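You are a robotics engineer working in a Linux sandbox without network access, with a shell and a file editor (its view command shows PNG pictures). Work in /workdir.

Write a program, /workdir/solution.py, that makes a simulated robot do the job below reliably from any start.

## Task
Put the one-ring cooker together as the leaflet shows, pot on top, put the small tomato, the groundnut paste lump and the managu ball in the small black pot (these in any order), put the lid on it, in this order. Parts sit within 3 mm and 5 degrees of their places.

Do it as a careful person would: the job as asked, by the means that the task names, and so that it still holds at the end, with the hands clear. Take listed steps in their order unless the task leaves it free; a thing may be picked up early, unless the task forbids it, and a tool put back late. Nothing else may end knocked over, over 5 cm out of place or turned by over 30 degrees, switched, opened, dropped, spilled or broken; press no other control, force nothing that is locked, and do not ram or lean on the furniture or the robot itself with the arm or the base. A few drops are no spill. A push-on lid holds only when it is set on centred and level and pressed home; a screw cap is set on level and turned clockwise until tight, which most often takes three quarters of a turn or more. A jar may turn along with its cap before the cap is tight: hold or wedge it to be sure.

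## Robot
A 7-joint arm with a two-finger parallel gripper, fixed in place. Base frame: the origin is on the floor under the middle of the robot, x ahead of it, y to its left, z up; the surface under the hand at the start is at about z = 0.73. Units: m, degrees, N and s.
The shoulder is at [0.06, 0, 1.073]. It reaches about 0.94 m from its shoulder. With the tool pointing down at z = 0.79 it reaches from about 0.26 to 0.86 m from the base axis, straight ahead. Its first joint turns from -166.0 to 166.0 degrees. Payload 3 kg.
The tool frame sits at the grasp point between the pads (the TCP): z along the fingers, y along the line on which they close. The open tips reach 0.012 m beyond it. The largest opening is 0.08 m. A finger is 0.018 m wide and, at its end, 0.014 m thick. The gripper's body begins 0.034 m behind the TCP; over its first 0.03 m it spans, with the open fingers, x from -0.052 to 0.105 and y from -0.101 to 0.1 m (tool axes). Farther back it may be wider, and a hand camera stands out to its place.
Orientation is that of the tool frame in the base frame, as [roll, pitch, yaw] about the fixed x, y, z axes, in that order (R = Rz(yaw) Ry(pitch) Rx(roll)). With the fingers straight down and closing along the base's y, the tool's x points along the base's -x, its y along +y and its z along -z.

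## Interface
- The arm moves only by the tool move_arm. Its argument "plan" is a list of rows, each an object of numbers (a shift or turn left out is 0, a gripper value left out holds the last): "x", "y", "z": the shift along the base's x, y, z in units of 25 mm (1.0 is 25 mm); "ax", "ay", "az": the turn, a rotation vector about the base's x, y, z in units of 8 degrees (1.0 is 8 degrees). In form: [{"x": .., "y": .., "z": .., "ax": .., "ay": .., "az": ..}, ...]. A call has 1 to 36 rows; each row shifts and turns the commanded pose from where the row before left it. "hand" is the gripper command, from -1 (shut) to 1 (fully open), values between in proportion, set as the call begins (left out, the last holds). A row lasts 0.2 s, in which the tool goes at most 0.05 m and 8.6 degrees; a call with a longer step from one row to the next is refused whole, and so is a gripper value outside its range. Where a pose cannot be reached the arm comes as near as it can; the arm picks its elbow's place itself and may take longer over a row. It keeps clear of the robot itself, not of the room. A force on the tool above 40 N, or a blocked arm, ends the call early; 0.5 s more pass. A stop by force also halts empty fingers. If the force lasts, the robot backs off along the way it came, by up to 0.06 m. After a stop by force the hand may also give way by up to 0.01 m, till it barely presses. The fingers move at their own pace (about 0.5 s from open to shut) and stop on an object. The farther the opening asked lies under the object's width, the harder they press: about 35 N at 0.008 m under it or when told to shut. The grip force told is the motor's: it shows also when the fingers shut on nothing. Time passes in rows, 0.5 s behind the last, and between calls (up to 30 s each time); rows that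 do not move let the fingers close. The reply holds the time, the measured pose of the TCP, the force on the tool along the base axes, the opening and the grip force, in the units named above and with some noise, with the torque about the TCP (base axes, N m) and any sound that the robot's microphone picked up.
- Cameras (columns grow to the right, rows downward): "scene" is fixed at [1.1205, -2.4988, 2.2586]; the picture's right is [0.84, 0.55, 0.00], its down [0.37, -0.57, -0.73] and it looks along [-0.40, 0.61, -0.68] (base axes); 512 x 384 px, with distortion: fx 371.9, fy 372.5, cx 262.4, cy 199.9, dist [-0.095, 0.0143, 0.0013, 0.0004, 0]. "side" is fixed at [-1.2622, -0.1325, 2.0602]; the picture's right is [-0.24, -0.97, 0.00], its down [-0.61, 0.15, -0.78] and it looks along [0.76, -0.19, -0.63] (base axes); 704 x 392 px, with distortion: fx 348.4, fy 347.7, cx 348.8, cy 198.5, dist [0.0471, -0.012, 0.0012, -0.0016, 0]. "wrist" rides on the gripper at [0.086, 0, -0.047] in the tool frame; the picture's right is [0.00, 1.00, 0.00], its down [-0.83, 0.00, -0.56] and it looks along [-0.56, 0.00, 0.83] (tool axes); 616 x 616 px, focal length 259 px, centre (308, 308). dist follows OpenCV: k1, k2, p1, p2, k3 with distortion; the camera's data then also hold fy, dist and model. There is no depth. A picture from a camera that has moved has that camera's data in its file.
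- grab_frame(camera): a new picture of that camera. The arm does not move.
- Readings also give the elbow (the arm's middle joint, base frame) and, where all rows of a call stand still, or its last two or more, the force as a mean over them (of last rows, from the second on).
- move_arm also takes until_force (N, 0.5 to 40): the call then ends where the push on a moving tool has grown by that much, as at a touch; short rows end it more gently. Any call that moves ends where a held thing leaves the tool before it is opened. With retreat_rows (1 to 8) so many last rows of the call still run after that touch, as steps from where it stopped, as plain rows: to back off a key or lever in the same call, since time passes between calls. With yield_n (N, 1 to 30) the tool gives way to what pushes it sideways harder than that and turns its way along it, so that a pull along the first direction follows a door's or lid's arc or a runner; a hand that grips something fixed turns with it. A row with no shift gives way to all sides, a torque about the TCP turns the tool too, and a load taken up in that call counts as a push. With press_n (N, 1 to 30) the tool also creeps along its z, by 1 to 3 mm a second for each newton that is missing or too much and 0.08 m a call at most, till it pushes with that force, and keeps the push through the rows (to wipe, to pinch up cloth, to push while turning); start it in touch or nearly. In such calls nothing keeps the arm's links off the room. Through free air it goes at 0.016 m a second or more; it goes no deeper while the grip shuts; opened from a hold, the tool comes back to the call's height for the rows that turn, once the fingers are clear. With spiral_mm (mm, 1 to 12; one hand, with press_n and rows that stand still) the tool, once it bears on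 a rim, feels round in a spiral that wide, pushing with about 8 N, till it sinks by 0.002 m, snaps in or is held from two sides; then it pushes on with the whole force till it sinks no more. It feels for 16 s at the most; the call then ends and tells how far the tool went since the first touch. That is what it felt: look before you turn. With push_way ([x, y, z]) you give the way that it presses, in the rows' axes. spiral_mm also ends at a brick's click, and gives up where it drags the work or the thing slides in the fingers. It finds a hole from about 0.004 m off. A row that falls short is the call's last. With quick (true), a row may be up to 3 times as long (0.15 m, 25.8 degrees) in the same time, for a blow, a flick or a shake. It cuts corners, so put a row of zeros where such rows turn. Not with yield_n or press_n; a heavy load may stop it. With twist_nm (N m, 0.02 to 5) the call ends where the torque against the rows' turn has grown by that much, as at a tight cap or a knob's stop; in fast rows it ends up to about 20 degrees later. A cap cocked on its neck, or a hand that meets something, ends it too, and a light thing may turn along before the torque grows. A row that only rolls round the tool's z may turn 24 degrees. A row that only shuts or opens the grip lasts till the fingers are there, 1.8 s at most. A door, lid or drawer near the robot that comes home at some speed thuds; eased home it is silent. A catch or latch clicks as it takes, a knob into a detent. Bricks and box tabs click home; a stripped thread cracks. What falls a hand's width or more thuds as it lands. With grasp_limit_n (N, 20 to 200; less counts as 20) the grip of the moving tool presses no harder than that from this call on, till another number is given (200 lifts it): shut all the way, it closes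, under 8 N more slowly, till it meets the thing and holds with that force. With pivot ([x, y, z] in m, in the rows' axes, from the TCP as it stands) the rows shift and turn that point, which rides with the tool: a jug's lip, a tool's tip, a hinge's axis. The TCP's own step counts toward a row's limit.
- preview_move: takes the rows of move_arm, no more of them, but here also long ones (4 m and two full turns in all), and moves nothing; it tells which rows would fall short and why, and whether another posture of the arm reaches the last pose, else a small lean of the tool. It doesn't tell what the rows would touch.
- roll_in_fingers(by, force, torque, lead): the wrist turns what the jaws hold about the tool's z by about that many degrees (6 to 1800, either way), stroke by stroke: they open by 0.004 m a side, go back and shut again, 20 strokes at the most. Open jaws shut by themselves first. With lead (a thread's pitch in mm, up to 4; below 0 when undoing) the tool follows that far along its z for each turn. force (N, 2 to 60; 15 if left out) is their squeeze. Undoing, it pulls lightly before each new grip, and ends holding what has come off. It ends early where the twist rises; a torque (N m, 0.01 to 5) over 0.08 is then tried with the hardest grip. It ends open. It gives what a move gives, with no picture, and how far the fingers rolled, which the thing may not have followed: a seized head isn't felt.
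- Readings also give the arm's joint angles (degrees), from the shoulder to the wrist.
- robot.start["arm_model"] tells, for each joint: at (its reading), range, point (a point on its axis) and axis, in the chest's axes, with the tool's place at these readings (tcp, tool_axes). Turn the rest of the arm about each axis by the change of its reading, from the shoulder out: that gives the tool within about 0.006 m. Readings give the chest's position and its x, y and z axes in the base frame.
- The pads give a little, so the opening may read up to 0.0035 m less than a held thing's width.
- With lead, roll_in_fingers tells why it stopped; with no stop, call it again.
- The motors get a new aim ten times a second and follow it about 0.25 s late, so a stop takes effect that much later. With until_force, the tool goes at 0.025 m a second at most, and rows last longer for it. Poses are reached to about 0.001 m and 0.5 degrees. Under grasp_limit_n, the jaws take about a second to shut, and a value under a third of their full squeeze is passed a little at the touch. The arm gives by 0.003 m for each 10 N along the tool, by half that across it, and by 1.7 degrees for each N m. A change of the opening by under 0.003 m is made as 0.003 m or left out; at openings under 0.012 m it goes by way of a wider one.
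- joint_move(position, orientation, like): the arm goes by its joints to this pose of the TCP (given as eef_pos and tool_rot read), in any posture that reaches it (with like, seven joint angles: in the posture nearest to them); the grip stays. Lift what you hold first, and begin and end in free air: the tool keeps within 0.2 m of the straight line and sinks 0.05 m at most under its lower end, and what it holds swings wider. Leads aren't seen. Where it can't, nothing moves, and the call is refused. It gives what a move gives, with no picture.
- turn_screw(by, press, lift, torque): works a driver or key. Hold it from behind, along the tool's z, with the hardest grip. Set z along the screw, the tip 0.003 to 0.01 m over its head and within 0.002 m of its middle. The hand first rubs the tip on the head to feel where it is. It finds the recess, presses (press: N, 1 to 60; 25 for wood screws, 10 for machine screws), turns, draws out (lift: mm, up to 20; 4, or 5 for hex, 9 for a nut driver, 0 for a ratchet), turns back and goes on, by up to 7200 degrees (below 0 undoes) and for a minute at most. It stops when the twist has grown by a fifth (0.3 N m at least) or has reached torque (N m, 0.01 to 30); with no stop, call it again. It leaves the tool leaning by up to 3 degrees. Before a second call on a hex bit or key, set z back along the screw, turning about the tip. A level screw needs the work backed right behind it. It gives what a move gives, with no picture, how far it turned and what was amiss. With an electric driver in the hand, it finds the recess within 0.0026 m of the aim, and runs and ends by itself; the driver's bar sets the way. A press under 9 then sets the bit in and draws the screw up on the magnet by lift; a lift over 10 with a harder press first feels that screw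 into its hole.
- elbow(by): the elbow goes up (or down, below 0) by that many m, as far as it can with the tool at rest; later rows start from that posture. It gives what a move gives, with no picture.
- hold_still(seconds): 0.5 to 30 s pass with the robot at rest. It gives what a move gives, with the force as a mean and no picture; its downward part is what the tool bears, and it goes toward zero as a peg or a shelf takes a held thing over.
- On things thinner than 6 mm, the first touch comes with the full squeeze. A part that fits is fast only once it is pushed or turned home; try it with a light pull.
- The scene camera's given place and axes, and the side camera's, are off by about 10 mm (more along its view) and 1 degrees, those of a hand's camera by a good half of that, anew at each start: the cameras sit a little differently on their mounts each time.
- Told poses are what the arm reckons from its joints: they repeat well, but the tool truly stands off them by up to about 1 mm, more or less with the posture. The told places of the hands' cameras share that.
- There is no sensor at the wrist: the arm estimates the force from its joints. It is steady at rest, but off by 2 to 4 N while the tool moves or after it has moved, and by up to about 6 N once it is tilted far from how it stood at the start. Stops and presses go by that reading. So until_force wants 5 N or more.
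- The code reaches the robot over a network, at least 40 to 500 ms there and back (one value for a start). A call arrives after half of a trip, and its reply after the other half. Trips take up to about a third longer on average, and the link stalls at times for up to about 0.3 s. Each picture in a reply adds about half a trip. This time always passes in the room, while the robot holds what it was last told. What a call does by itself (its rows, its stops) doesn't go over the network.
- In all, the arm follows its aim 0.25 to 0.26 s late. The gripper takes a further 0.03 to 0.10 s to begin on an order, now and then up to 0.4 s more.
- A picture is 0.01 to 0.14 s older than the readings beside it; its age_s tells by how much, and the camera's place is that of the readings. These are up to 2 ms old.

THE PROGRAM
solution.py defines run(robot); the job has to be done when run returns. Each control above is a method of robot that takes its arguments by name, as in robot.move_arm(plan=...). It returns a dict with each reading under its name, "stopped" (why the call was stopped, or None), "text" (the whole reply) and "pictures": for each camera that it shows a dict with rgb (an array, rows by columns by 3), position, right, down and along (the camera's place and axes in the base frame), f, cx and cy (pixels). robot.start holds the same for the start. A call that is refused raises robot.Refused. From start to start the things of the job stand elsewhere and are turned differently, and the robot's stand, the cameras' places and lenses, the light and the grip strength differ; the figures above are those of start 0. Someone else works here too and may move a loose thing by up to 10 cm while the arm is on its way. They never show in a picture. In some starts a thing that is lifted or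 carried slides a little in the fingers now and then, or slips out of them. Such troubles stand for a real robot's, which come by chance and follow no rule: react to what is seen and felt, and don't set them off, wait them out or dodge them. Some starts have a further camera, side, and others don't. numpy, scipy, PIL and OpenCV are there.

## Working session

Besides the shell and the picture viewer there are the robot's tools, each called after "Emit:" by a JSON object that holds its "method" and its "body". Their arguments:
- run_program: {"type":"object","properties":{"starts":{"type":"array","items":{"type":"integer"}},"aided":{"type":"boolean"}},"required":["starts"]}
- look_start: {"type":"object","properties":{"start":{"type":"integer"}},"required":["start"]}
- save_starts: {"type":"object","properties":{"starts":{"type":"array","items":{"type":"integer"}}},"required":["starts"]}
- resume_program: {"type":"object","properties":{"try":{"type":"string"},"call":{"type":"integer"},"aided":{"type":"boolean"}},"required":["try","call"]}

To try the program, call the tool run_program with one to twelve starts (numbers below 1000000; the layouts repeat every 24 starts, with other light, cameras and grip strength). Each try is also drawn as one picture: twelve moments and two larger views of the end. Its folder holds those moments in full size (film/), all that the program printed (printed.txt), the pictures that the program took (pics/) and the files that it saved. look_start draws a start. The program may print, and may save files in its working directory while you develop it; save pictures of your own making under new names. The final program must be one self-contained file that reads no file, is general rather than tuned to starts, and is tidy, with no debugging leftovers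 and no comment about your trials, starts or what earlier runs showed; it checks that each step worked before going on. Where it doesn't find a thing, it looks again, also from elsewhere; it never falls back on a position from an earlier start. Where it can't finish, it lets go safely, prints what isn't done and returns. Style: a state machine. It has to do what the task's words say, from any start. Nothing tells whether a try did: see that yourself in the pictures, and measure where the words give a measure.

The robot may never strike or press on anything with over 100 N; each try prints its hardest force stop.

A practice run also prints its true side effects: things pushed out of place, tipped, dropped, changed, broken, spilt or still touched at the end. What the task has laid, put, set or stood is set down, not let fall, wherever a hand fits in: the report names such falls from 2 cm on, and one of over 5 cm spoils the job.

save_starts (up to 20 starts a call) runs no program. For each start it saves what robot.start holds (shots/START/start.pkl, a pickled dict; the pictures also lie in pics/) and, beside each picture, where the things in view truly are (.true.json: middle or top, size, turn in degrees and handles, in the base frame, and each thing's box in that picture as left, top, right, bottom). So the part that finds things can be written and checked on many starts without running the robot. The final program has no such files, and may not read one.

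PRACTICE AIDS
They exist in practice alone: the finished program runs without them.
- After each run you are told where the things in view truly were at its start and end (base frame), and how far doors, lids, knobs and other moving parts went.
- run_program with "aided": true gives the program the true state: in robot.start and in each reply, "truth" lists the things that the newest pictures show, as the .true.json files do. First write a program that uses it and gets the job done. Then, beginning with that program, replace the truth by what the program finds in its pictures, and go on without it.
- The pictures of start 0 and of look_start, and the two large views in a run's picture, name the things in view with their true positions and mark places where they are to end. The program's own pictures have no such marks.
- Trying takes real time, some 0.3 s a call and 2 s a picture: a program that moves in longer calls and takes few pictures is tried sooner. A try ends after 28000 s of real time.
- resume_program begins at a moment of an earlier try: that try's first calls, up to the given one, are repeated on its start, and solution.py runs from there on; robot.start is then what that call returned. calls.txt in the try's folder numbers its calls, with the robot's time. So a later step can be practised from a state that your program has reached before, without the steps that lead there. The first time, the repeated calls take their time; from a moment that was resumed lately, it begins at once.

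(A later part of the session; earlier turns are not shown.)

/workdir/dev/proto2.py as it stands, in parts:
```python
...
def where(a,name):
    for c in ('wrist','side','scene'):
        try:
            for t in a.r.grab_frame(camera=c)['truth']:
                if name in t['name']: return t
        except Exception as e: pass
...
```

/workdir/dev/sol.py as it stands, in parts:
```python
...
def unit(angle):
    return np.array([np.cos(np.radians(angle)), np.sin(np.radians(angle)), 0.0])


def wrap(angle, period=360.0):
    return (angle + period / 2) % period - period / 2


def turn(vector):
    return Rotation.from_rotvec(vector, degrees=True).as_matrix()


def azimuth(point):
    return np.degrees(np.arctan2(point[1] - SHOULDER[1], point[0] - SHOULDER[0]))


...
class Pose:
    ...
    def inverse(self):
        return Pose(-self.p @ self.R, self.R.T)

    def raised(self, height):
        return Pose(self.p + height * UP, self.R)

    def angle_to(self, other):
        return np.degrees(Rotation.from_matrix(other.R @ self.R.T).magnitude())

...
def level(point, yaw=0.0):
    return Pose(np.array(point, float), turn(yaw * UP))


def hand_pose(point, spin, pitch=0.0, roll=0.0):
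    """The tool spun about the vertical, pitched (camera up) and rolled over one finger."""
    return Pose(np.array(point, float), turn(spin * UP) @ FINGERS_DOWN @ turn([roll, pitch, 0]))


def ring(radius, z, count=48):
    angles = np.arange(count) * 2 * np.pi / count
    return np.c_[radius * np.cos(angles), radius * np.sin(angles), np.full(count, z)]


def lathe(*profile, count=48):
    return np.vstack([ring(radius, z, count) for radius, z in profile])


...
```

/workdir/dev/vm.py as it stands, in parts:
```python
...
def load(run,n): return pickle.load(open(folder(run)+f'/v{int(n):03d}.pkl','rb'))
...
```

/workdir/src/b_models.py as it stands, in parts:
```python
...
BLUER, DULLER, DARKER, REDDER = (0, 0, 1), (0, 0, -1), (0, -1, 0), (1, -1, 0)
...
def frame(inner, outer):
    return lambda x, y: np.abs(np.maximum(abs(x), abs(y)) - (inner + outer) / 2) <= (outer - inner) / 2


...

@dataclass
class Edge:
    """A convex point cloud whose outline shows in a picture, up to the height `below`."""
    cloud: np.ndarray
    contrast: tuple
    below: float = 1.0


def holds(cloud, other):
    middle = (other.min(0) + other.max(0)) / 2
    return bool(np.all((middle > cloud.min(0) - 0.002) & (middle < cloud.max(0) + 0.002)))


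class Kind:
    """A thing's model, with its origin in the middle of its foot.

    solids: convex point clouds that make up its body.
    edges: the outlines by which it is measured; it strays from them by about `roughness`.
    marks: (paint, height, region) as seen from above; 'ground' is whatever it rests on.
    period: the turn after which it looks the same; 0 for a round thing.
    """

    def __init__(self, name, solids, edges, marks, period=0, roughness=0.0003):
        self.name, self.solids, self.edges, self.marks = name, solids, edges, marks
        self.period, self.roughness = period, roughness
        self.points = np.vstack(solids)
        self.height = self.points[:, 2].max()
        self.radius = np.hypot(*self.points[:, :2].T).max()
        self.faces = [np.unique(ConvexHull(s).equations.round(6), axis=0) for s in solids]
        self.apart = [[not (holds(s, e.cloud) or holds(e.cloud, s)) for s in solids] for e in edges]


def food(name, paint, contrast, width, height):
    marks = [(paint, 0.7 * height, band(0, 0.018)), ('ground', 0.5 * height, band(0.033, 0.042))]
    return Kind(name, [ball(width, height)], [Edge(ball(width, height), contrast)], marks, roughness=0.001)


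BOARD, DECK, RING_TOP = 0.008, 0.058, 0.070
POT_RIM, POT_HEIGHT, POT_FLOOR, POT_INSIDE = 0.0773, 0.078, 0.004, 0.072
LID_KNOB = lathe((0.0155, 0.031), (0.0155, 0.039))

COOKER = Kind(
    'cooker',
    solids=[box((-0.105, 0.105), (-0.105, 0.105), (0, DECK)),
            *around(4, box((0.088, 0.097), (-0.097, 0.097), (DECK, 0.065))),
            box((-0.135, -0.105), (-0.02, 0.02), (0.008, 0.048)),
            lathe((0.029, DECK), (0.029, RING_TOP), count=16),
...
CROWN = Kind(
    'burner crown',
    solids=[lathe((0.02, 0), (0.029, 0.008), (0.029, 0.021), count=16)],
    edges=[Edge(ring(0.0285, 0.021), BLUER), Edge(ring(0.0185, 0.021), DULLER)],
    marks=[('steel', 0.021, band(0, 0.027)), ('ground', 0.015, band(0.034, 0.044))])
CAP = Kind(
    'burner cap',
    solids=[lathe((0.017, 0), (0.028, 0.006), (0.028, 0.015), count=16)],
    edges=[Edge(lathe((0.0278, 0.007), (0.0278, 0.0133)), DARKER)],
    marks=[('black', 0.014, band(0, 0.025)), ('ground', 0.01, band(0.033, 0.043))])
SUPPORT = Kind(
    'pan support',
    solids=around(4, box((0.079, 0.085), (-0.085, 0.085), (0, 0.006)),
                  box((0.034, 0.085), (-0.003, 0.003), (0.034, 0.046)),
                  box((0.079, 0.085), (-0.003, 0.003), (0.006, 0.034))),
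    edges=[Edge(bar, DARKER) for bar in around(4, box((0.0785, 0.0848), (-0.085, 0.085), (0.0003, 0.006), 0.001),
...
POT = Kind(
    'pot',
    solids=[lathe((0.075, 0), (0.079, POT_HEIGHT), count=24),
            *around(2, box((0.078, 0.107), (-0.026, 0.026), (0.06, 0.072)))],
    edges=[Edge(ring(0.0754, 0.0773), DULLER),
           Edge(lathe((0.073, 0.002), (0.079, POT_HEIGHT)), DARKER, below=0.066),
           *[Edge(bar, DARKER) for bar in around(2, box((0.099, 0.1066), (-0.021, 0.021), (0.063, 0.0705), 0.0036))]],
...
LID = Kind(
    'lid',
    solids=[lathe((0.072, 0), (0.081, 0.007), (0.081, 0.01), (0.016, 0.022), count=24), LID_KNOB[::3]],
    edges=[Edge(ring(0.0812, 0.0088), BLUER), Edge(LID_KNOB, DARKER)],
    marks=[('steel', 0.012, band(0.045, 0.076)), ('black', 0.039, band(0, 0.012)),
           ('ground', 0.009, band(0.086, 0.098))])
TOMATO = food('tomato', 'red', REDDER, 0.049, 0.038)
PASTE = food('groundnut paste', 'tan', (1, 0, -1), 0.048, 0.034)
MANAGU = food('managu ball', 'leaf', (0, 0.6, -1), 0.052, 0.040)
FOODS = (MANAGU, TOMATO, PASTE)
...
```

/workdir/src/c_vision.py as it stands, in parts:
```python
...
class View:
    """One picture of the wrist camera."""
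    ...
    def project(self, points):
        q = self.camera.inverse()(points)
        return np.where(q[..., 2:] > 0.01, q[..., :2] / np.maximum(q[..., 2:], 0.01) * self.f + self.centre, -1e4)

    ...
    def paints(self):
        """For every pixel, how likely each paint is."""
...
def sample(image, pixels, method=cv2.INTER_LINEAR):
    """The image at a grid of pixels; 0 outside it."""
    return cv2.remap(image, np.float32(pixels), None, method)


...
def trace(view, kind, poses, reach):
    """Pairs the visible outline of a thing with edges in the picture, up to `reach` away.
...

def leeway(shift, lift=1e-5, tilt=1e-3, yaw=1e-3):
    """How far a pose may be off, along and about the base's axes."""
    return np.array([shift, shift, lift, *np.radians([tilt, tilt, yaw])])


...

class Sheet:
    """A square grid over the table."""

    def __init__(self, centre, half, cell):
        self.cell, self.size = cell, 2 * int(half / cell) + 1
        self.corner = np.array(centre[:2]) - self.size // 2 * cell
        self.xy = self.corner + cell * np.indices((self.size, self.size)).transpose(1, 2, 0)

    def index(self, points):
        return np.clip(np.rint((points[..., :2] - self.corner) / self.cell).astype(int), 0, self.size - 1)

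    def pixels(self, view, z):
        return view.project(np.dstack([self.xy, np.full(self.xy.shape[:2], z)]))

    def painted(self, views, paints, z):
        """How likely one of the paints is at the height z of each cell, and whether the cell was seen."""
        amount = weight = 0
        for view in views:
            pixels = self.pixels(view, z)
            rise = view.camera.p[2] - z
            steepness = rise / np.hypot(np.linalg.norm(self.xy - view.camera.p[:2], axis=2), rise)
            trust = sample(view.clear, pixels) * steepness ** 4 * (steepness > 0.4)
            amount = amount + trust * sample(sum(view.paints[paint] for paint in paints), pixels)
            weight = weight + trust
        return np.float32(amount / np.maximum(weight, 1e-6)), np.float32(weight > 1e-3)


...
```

View /workdir/v/a.png

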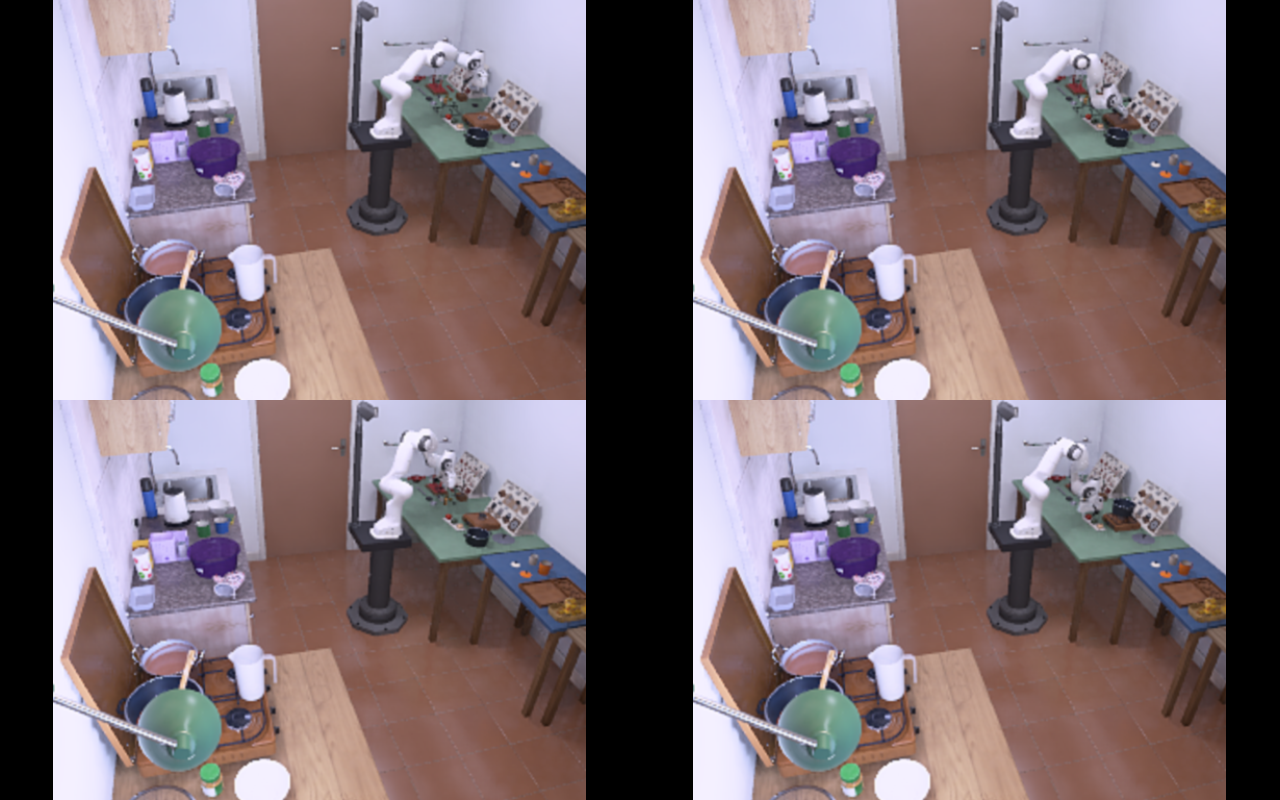

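```bash
cd /workdir && python3 - <<'EOF'
s=open('src/c_vision.py').read()
a=s.index('def leeway('); b=s.index('class Sheet')
s=s[:a]+'''@dataclass
class Leeway:
    """How far a pose may be off, along and about the axes of `about` (the thing's own if left out)."""
    shifts: tuple = (0.01, 0.01, 1e-5)
    turns: tuple = (1e-3, 1e-3, 1e-3)
    about: Pose = None

    @property
    def stiffness(self):
        return np.array([*self.shifts, *np.radians(self.turns)]) ** -2.0


def resting(kind):
    return Leeway(turns=(1e-3, 1e-3, 5 if kind.period else 1e-3))


def askew(kind):
    return Leeway((0.01, 0.01, 0.01), (10, 10, 5 if kind.period else 1e-3))


def agreement(views, kind, poses):
    """The share of a thing's visible outline that lies on an edge, and how many points were tried."""
    traces = [trace(view, kind, poses, 0.001) for view in views]
    hits = np.concatenate([abs(offsets) < 2 * np.hypot(0.4, kind.roughness * scale) for _, _, offsets, scale in traces])
    return hits.sum() / max(len(hits), 25), len(hits)


def fit(views, poses, free, reach, calibrate=False):
    """The poses after the things in `free` (kind: leeway) are moved until their outlines lie on the edges.

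    `reach` is how far off they may be. With `calibrate`, the camera's mount is fitted as well.
    """
    poses, lens = dict(poses), views[0].lens
    frames = {kind: leeway.about or poses[kind] for kind, leeway in free.items()}
    mount = Leeway((0.01,) * 3, (1,) * 3) if calibrate else Leeway((1e-7,) * 3)
    stiffness = np.concatenate([leeway.stiffness for leeway in (*free.values(), mount)])
    total = np.zeros(len(stiffness))
    for span in (reach, reach, reach / 2, max(reach / 4, 0.001), 0.001, 0.001):
        table = []
        for (n, kind), view in product(enumerate(free), views):
            points, normals, offsets, scale = trace(view, kind, poses, span)
            q = view.camera.inverse()(points)
            slope = np.c_[normals, -(normals * q[:, :2]).sum(1) / q[:, 2]] * scale[:, None]
            pull = slope @ view.camera.R.T @ frames[kind].R
            rows = np.zeros((len(points), len(total)))
            rows[:, 6 * n:6 * n + 6] = np.c_[pull, np.cross(frames[kind].inverse()(points), pull)]
            rows[:, -6:] = -np.c_[slope, np.cross(q, slope)]
            table.append(np.c_[rows, offsets, np.hypot(0.4, kind.roughness * scale), span * scale / 4])
        table = np.vstack(table)
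        table = table[np.isfinite(table[:, -3])]
        rows, (offsets, noise, spread) = table[:, :-3], table[:, -3:].T
        step = np.zeros(len(total))
        for soften in (3, 2, 1, 1, 1):
            misfit = (offsets - rows @ step) / np.maximum(noise, soften * spread)
            weighted = rows.T * 0.2 / (noise * (1 + misfit ** 2)) ** 2
            step = np.linalg.solve(weighted @ rows + np.diag(stiffness), weighted @ offsets - stiffness * total)
        total += step
        changes = [Pose(change[:3], turn(np.degrees(change[3:]))) for change in step.reshape(-1, 6)]
        for kind, change in zip(free, changes):
            poses[kind] = frames[kind] @ change @ frames[kind].inverse() @ poses[kind]
            frames[kind] = frames[kind] @ change
        if calibrate:
            lens.mount = lens.mount @ changes[-1]
    return poses


def by_its_teeth(view, poses):
    """The crown's pose, turned about its axis so that its x lies in a gap between two teeth."""
    angles = np.linspace(0, 2 * np.pi, 480, endpoint=False)
    pixels = view.project(poses[CROWN](ring(0.0285, CROWN.height, len(angles))))[None]
    light = sample(view.rgb[..., 2], pixels)[0]
    ripple = (light - np.roll(light, 10)) * sample(view.clear, pixels)[0]
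    teeth = np.degrees(np.angle(ripple @ np.exp(24j * angles))) / 24
    return poses[CROWN] @ level(np.zeros(3), wrap(teeth + 7.5, 15))


'''+s[b:]
open('src/c_vision.py','w').write(s)
s=open('src/b_models.py').read()
s=s.replace("def food(name, paint, contrast, width, height):","def food(name, paint, contrast, width, height, roughness):").replace("marks, roughness=0.001)","marks, roughness=roughness)")
s=s.replace("0.049, 0.038)","0.049, 0.038, 0.001)").replace("0.048, 0.034)","0.048, 0.034, 0.0012)").replace("0.052, 0.040)","0.052, 0.040, 0.0016)")
s=s.replace("lathe((0.073, 0.002), (0.079, POT_HEIGHT)), DARKER","lathe((0.073, 0.002), (0.0803, POT_HEIGHT)), DARKER")
open('src/b_models.py','w').write(s)
EOF
cat > src/d_plan.py <<'EOF'

# ------------------------------------------------------------------ room for the hand

class Clutter:
    """Whatever else stands on the table: the space that no picture has shown to be empty."""

    def __init__(self, centre):
        self.sheet = Sheet(centre, 0.7, 0.01)
        self.levels = TABLE + np.arange(0, 0.32, 0.012)
        self.filled = np.ones((self.sheet.size, self.sheet.size, len(self.levels)), bool)

    def carve(self, view, poses):
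        """Empties what lies in front of the bare table or above a known thing in this picture."""
        floor = np.where(view.paints['table'] + view.paints['leaf'] > 0.4, 0, np.inf).astype(np.float32)
        for kind, pose in sorted(poses.items(), key=lambda item: item[1].p[2] + item[0].height):
            for corners in (pose(solid) for solid in kind.solids):
                pixels = view.project(corners)
                if pixels.min() > -1e4:
                    hull, top = cv2.convexHull(np.int32(pixels)), corners[:, 2].max()
                    cv2.fillConvexPoly(floor, hull, top)
                    cv2.polylines(floor, [hull], True, top, 7)
        floor = cv2.dilate(np.where(view.clear > 0, floor, np.inf).astype(np.float32), np.ones((7, 7)))
        i, j, k = np.nonzero(self.filled)
        u, v = np.rint(view.project(np.c_[self.sheet.xy[i, j], self.levels[k]])).astype(int).T
        shown = (u >= 0) & (u < floor.shape[1]) & (v >= 0) & (v < floor.shape[0])
        i, j, k, u, v = (a[shown] for a in (i, j, k, u, v))
        self.filled[i, j, k] = self.levels[k] < floor[v, u]

    def forget(self, poses):
        """Takes the known things, and the blind corners beside them, out of the clutter."""
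        for kind, pose in poses.items():
            patch = np.zeros(self.filled.shape[:2], np.uint8)
            cv2.fillConvexPoly(patch, cv2.convexHull(self.sheet.index(pose(kind.points))[:, ::-1].astype(np.int32)), 1)
            near = cv2.distanceTransform(1 - patch, cv2.DIST_L2, 3) * self.sheet.cell < (0.05 if kind in FOODS else 0.025)
            self.filled &= ~(near[..., None] & (self.levels < pose.p[2] + kind.height + 0.04))

    def heights(self):
        """The top of the clutter that stands on the table, for each cell."""
        table = np.zeros(self.filled.shape[:2], np.uint8)
        bare = cv2.erode(np.uint8(~self.filled[..., 0]), np.ones((3, 3)))
        _, patches, stats, _ = cv2.connectedComponentsWithStats(bare)
        largest = patches == 1 + stats[1:, cv2.CC_STAT_AREA].argmax()
        cv2.fillConvexPoly(table, cv2.convexHull(cv2.findNonZero(np.uint8(largest))), 1)
        top = np.where(self.filled[..., :3].any(2) & (table > 0), TABLE, 0.0)
        for z, filled in zip(self.levels, self.filled.transpose(2, 0, 1)):
            top[filled & (table > 0) & (cv2.dilate(top, np.ones((3, 3))) > z - 0.03)] = z + 0.006
        return top


def lattice(xs, ys, z, pitch=0.01):
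    return np.array(list(product(*(np.linspace(a, b, int((b - a) / pitch) + 2) for a, b in (xs, ys)), [z])))


HAND_BODY = np.vstack([lattice((-0.022, 0.022), (-0.101, 0.101), -0.034),
                       lattice((0.022, 0.105), (-0.045, 0.045), -0.034),
                       *[lattice((x, x), (-0.101, 0.101), z) for x, z in ((0.034, -0.045), (-0.034, -0.045))],
                       *[lattice((x, x), (-0.101, 0.101), z) for x in (-0.034, 0.034) for z in (-0.075, -0.1)],
                       lattice((-0.052, -0.052), (-0.06, 0.06), -0.055), lattice((0.11, 0.11), (-0.045, 0.045), -0.08),
                       lathe((0.055, -0.11), (0.06, -0.14), (0.06, -0.17), count=16)])
WRIST_BALL = lathe((0.02, -0.065), (0.048, -0.048), (0.068, 0), count=10)
FULL_STRETCH = 0.714


def finger_points(opening):
    one = np.vstack([lattice((-0.009, 0.009), (opening / 2, opening / 2 + thick), z, 0.005)
                     for thick, z in ((0.013, 0.012), (0.016, -0.005), (0.022, -0.02), (0.028, -0.034))])
    return np.vstack([one, one * [1, -1, 1]])


def wrist_of(tool):
    """The point in which the wrist's axes cross."""
    along = tool.R[:, 2]
    flange = tool.p - 0.207 * along - SHOULDER
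    outward = flange - flange @ along * along
    return SHOULDER + flange - 0.088 * outward / np.linalg.norm(outward)


def stretch(tool):
    return np.linalg.norm(wrist_of(tool) - SHOULDER)


def spin_and_lean(tool):
    """The tool's spin, counted within the last joint's range, and its lean in its own axes."""
    swing = Rotation.align_vectors([tool.R[:, 2]], [-UP])[0].as_matrix()
    middle = azimuth(tool.p) + 45
    spin = middle + wrap(Pose(tool.p, swing.T @ tool.R @ FINGERS_DOWN).yaw - middle)
    return spin, Rotation.from_matrix(hand_pose(tool.p, spin).R.T @ tool.R).as_rotvec(degrees=True)


def between(start, end, shares):
    """Poses on the way from one to another that keep the tool's lean in its own axes."""
    (spin_a, lean_a), (spin_b, lean_b) = spin_and_lean(start), spin_and_lean(end)
    return [hand_pose(start.p + t * (end.p - start.p), spin_a + t * (spin_b - spin_a),
                      *(lean_a + t * (lean_b - lean_a))[1::-1]) for t in shares]


def arm_points(tool, extra):
    """Points on the underside of the hand, the wrist and the forearm, with `extra` ones of the tool frame."""
    wrist = wrist_of(tool)
    joints = (tool.p - 0.207 * tool.R[:, 2], wrist, wrist + 0.15 * (SHOULDER - wrist), wrist + 0.3 * (SHOULDER - wrist))
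    return np.vstack([tool(HAND_BODY), tool(extra), *(joint + WRIST_BALL for joint in joints)])


class Terrain:
    """The height of everything on the table, swollen by a few margins."""
    MARGINS = (0.003, 0.006, 0.012, 0.021)

    def __init__(self, clutter, poses):
        self.sheet = Sheet(clutter.sheet.xy.mean((0, 1)), 0.7, 0.003)
        height = np.float32(clutter.heights()[tuple(clutter.sheet.index(self.sheet.xy).transpose(2, 0, 1))])
        for kind, pose in poses.items():
            for corners in (pose(solid) for solid in kind.solids):
                layer = np.zeros_like(height)
                cv2.fillConvexPoly(layer, cv2.convexHull(self.sheet.index(corners)[:, ::-1].astype(np.int32)),
                                   corners[:, 2].max())
                if kind is POT:
                    layer[np.linalg.norm(self.sheet.xy - pose.p[:2], axis=2) < POT_INSIDE] = pose.p[2] + POT_FLOOR
                np.maximum(height, layer, out=height)
        sizes = [2 * round(margin / self.sheet.cell) + 1 for margin in self.MARGINS]
        self.swollen = np.array([cv2.dilate(height, cv2.getStructuringElement(cv2.MORPH_ELLIPSE, (size, size))) + margin
                                 for size, margin in zip(sizes, self.MARGINS)])

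    def shortfall(self, points):
        """How far the points would have to rise to keep each margin."""
        i, j = self.sheet.index(points).T
        return (self.swollen[:, i, j] - points[:, 2]).max(1)

    def cost(self, tool, opening):
        """How awkward a pose of the hand is; infinite where it is out of reach or touches something."""
        reach, twist = stretch(tool), abs(wrap(Pose(tool.p, tool.R @ FINGERS_DOWN).yaw - azimuth(tool.p) - 45))
        if reach > FULL_STRETCH or twist > 152:
            return np.inf
        tight = self.shortfall(arm_points(tool, finger_points(opening))) > 0
        if tight[0] or tool(HAND_BODY)[:, 2].min() < TABLE + 0.012:
            return np.inf
        return tight @ (0, 3, 1.5, 0.7) + max(0, reach - 0.695) * 60 + max(0, twist - 125) * 0.05


# ------------------------------------------------------------------ ways to hold the things

@dataclass
class Grasp:
    hand: Pose
    opening: float
    cost: float


def pinches(contact, lowest, opening, spins, pitches, rolls=(0,)):
    """Grasps with the pads' lower middle on a point of the thing and their tips above `lowest`."""
    for spin, pitch, roll in product(spins, pitches, rolls):
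        hand = hand_pose(contact, spin, pitch, roll) @ Pose(np.array([0, 0, -0.005]))
        hand = hand.raised(max(0, lowest - hand(finger_points(opening))[:, 2].min()))
        yield Grasp(hand, opening, 0.025 * abs(pitch) + 0.5 * abs(roll))


def ways_to_hold():
    spins, pitches = range(0, 360, 10), (-15, -8, 0, 8, 15, 22, 29, 36, 43)
    ways = {CROWN: [*pinches((0, 0, 0.0125), 0.003, 0.074, spins, pitches, (-3, 0, 3))],
            CAP: [*pinches((0, 0, 0.0105), 0.0025, 0.072, spins, pitches, (-3, 0, 3))],
            LID: [*pinches((0, 0, 0.030), 0.0225, 0.052, spins, pitches)], SUPPORT: [], POT: []}
    for kind in FOODS:
        ways[kind] = [*pinches((0, 0, kind.height / 2 + 0.002), 0.004, 2 * kind.radius + 0.013, spins, pitches[:7])]
    for side in range(0, 360, 90):
        ways[SUPPORT] += pinches(0.046 * unit(side) + 0.036 * UP, 0, 0.026, (side, side + 180), pitches[1:7])
    for side, camera in product([*range(40, 141, 10), *range(220, 321, 10)], (90, -90)):
        hand = hand_pose(POT_RIM * unit(side) + (POT_HEIGHT - 0.018) * UP, side + camera)
        ways[POT].append(Grasp(hand, 0.03, 0.015 * abs(wrap(side - camera / 90 * 50, 180))))
    return ways


# Where each part's foot belongs: on what, how far above that thing's foot, turned by how much against it,
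# and the turn after which it fits again.
SEATS = {CROWN: (COOKER, 0.062, 0, 15), CAP: (COOKER, 0.076, 0, 0), SUPPORT: (COOKER, DECK, 0, 90),
         POT: (COOKER, 0.104, 90, 180), LID: (POT, 0.072, 0, 0)}


def seat(kind, poses, yaw):
    """The pose in which a part belongs that is nearest to the given yaw."""
    parent, height, offset, period = SEATS[kind]
    if period:
        yaw += wrap(poses[parent].yaw + offset - yaw, period)
    return level(poses[parent].p + height * UP, yaw)


def landings(kind, hand, poses, terrain, opening):
    """Poses of the hand in which the thing it holds is at its place: [(cost, pose)]."""
    if kind not in FOODS:
        tools = [seat(kind, poses, yaw) @ hand for yaw in range(0, 360, SEATS[kind][3] or 15)]
        return [(terrain.cost(tool, opening), tool) for tool in tools]
    pot, found = poses[POT], []
    others = [poses[other].p for other in FOODS if other is not kind and other in poses and in_pot(poses[other], pot)]
    for radius, side in [(0, 0), *product((0.02, 0.036), range(0, 360, 15))]:
        point = pot.p + radius * unit(side) + (POT_HEIGHT - 0.0305) * UP
        gaps = np.array([gap(point, other) for other in others])
        crowding = 100 * np.maximum(0, 0.054 - gaps).sum() * 10 + 40 * abs(gaps - 0.063).sum() + 60 * (0.036 - radius)
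        for spin in range(side, side + 360, 180 if radius > 0.03 else 30):
            found.append((crowding + terrain.cost(hand_pose(point, spin), opening), hand_pose(point, spin)))
    return found


def in_pot(pose, pot):
    return gap(pose.p, pot.p) < 0.065 and pot.p[2] - 0.01 < pose.p[2] < pot.p[2] + 0.045


def looking_at(point, distance, spin, pitch=0.0):
    """The pose of the hand that shows a point in the middle of the picture."""
    aim = hand_pose(point, spin, pitch)
    return aim @ Pose(-np.array([0.086, 0, -0.047]) - distance * np.array([-0.562, 0, 0.827]))

EOF
cat > src/e_arm.py <<'EOF'

# ------------------------------------------------------------------ the arm

class Arm:
    """Moves the robot between poses and keeps its last readings."""

    def __init__(self, robot):
        self.robot = robot
        self.note(robot.start)

    def note(self, reply):
        self.tool = Pose(np.array(reply['eef_pos'], float),
                         Rotation.from_euler('xyz', reply['tool_rot'], degrees=True).as_matrix())
        self.opening, self.squeeze, self.stopped = reply['opening'], reply['finger_force'], reply.get('stopped')
        return reply

    def follow(self, path, **options):
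        """Runs through the poses, one to a row, and comes to rest. False if it was stopped."""
        rows = []
        for before, after in zip([self.tool, *path], path):
            rotation = Rotation.from_matrix(after.R @ before.R.T).as_rotvec(degrees=True)
            values = [*(after.p - before.p) / 0.025, *rotation / 8]
            rows.append(dict(zip(('x', 'y', 'z', 'ax', 'ay', 'az'), map(float, values))))
        rows += [{}, {}]
        for first in range(0, len(rows), 36):
            self.note(self.robot.move_arm(plan=rows[first:first + 36], **options))
            if self.stopped:
                return False
        return True

    def go(self, *targets, pace=0.04, **options):
        """Goes through the targets in straight lines, at most `pace` metres to a row. True if it arrived."""
        path = []
        for start, end in zip([self.tool, *targets], targets):
            (spin_a, lean_a), (spin_b, lean_b) = spin_and_lean(start), spin_and_lean(end)
            turning = abs(spin_b - spin_a) + np.linalg.norm(lean_b - lean_a)
            steps = np.ones(int(max(np.linalg.norm(end.p - start.p) / pace, turning / 7.5)) + 1)
            if len(steps) > 1 and pace > 0.005:
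                steps = np.r_[0.5, steps[1:], 0.5]
            path += between(start, end, np.cumsum(steps) / steps.sum())
        return self.follow(path, **options) and self.near(targets[-1], 0.004, 2.5)

    def near(self, target, distance, angle):
        return np.linalg.norm(self.tool.p - target.p) < distance and self.tool.angle_to(target) < angle

    def settle(self, target):
        """Goes to a nearby pose as exactly as the arm can."""
        for _ in range(3):
            if not self.go(target, pace=0.01):
                return False
            if self.near(target, 0.0005, 0.4):
                break
        return True

    def set_opening(self, width):
        self.note(self.robot.move_arm(plan=[{}] * 3, hand=grip_command(width)))

    def picture(self, lens):
        reply = self.note(self.robot.grab_frame(camera='wrist'))
        return View(reply['pictures']['wrist'], self.tool, self.opening, lens)


def grip_command(width):
    return float(np.clip(width / 0.04 - 1, -1, 1))

EOF
python3 - <<'EOF'
import pickle
d=pickle.load(open('/workdir/shots/0/start.pkl','rb')); print({k:(v if k not in('pictures','arm_model','text') else '...') for k,v in d.items()})
EOF
head -c 1500 runs/007_start26/calls.txt; grep -n "stop\|TOUCH" runs/007_start26/log.txt | cut -c1-260 | head
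```

```text
{'stopped': None, 'text': '...', 'time_s': 0.0, 'eef_pos': [0.3986, 0.3932, 1.0386], 'tool_rot': [-180.0, 0.0, 180.0], 'force': [0.0, 0.0, 0.0], 'moment': [0.0, 0.0, 0.0], 'opening': 0.08, 'finger_force': 0.1, 'joint angles': [48.7, -2.8, 0.6, 127.0, 0.0, 55.8, 49.3], 'elbow': [0.103, 0.0511, 1.393], 'chest position': [-0.0001, 0.0002, 1.0731], 'chest axes': [[1.0, -0.0002, 0.0], [0.0002, 1.0, 0.0], [0.0, 0.0, 1.0]], 'pictures': '...', 'arm_model': '...'}
1 0.8 s move_arm
2 3.6 s move_arm
3 5.0 s move_arm
4 5.1 s grab_frame
5 6.1 s move_arm
6 6.9 s move_arm
7 7.7 s move_arm
8 8.5 s move_arm
9 8.6 s grab_frame
10 10.6 s move_arm
11 12.2 s move_arm
12 12.3 s grab_frame
13 14.8 s move_arm
14 16.4 s hold_still
15 18.4 s move_arm
16 19.7 s move_arm
17 20.5 s move_arm
18 20.6 s grab_frame
19 25.0 s move_arm
20 25.1 s grab_frame
21 26.5 s move_arm
22 27.7 s move_arm
23 27.8 s grab_frame
24 28.9 s move_arm
25 35.9 s move_arm
26 37.5 s move_arm
27 37.6 s grab_frame
28 38.6 s move_arm
29 39.4 s move_arm
30 40.2 s move_arm
31 41.0 s move_arm
32 41.1 s grab_frame
33 43.1 s move_arm
34 44.7 s move_arm
35 44.8 s grab_frame
36 47.3 s move_arm
37 48.9 s hold_still
38 51.3 s move_arm
39 52.4 s move_arm
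40 53.4 s move_arm
41 53.5 s grab_frame
42 57.7 s move_arm
43 57.9 s grab_frame
44 59.4 s move_arm
45 60.4 s move_arm
46 60.5 s grab_frame
47 61.6 s move_arm
48 68.1 s move_arm
49 69.5 s move_arm
50 69.6 s grab_frame
51 70.4 s move_arm
52 71.2 s move_arm
53 72.0 s move_arm
54 72.8 s move_arm
55 72.9 s grab_frame
56 74.4 s move_arm
57 76.0 s move_arm
58 76.1 s grab_frame
59 78.3 s move_arm
60 80.0 s hold_still
61 82.2 s move_arm
62 83.2 s move_arm
63 84.0 s move_arm
64 84.8 s move_arm
65 85.6 s move_arm
66 85.7 s grab_frame
67 91.0 s move_arm
68 91.1 s grab_frame
69 92.6 s move_arm
70 93.6 s move_arm
71 93.7 s grab_frame
72 94.8 s move_arm
73 96.6 s move_arm
74 98.0 s move_arm
75 98.1 s grab_frame
76 98.9 s move_arm
77 99.7 s move_arm
78 100.5 s 19:TOUCH [ 0.7502 -0.02    0.7955] err [ 0.4  0.1 17.1] 0.3 stopped in row 19: the force on the tool changed by as much as was ask F [1.0, 0.3, 2.7] M [-0.04, 0.14, 0.07] g 0.057 26.8 [  8  45 -11  92  11  44  -8] 25.0
43:TOUCH [ 0.7472 -0.02    0.81  ] err [ 0.7  0.4 18.2] 0.3 stopped in row 18: the force on the tool changed by as much as was ask F [-0.9, 0.0, 0.0] M [0.14, -0.18, 0.18] g 0.0544 27.3 [  -3   40   -5  113  -38  -11 -147] 57.7
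70:TOUCH [ 0.7052 -0.02    0.816 ] err [ 0.1  0.6 11.4] 0.2 stopped in row 24: the force on the tool changed by as much as was ask F [1.0, -0.6, 0.7] M [-0.05, 0.22, 0.06] g 0.0059 27.3 [  6  36  -8 105   8  40  -7] 91.0
96:TOUCH [ 0.6732 -0.02    0.882 ] err [ 1.   0.  21.6] 0.7 stopped in row 14: the force on the tool changed by as much as was ask F [1.2, -0.5, -1.1] M [0.02, -0.01, 0.15] g 0.0048 26.4 [ -2  23   1 113   0  43 -92] 118.6
151:TOUCH [0.7502 0.016  0.87  ] err [0.6 0.3 8.3] 0.2 stopped in row 27: the force on the tool changed by as much as was ask F [3.5, -1.0, 1.9] M [0.04, 0.3, -0.01] g 0.0451 4.2 [  0  38   2  93  -1  49 -88] 184.2
189:TOUCH [ 0.719 -0.038  0.87 ] err [ 0.1 -0.4  8.3] 0.4 stopped in row 26: the force on the tool changed by as much as was ask F [0.5, -0.6, 2.9] M [0.04, 0.11, 0.04] g 0.05 4.3 [  0  33  -4 102   2  46 -35] 228.4
199:go [ 0.571 -0.037  0.8  ] err [ 0.8 -0.1 72.5] 0.2 stopped in row 4: the force on the tool passed its limit at 40 N (the  F [1.3, -0.2, 1.1] M [-0.07, 0.16, 0.01] g 0.0699 0.0 [ -5  13   1 135  -1  32 -98] 237.5
201:go [ 0.571 -0.037  0.77 ] err [-0.5  0.3 27.5] 0.1 stopped in row 3: the force on the tool passed its limit at 40 N (the  F [0.2, -0.6, 1.8] M [0.05, 0.15, 0.08] g 0.0699 0.0 [ -5  24   1 134  -1  22 -98] 239.0
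202:go [ 0.571 -0.037  0.76 ] err [ 2.6  0.  31.7] 3.4 stopped in row 1: the force on the tool passed its limit at 40 N (the  F [0.8, -0.5, -0.1] M [-0.02, 0.17, -0.08] g 0.0699 0.0 [ -6  25   2 136  -1  16 -99] 240.0
203:go [ 0.571 -0.037  0.76 ] err [ 2.9  0.3 27.3] 5.4 stopped in row 1: the force on the tool passed its limit at 41 N (the  F [0.3, -1.3, 0.0] M [0.09, 0.1, -0.08] g 0.0699 0.0 [ -7  25   2 136  -1  13 -99] 240.9
```

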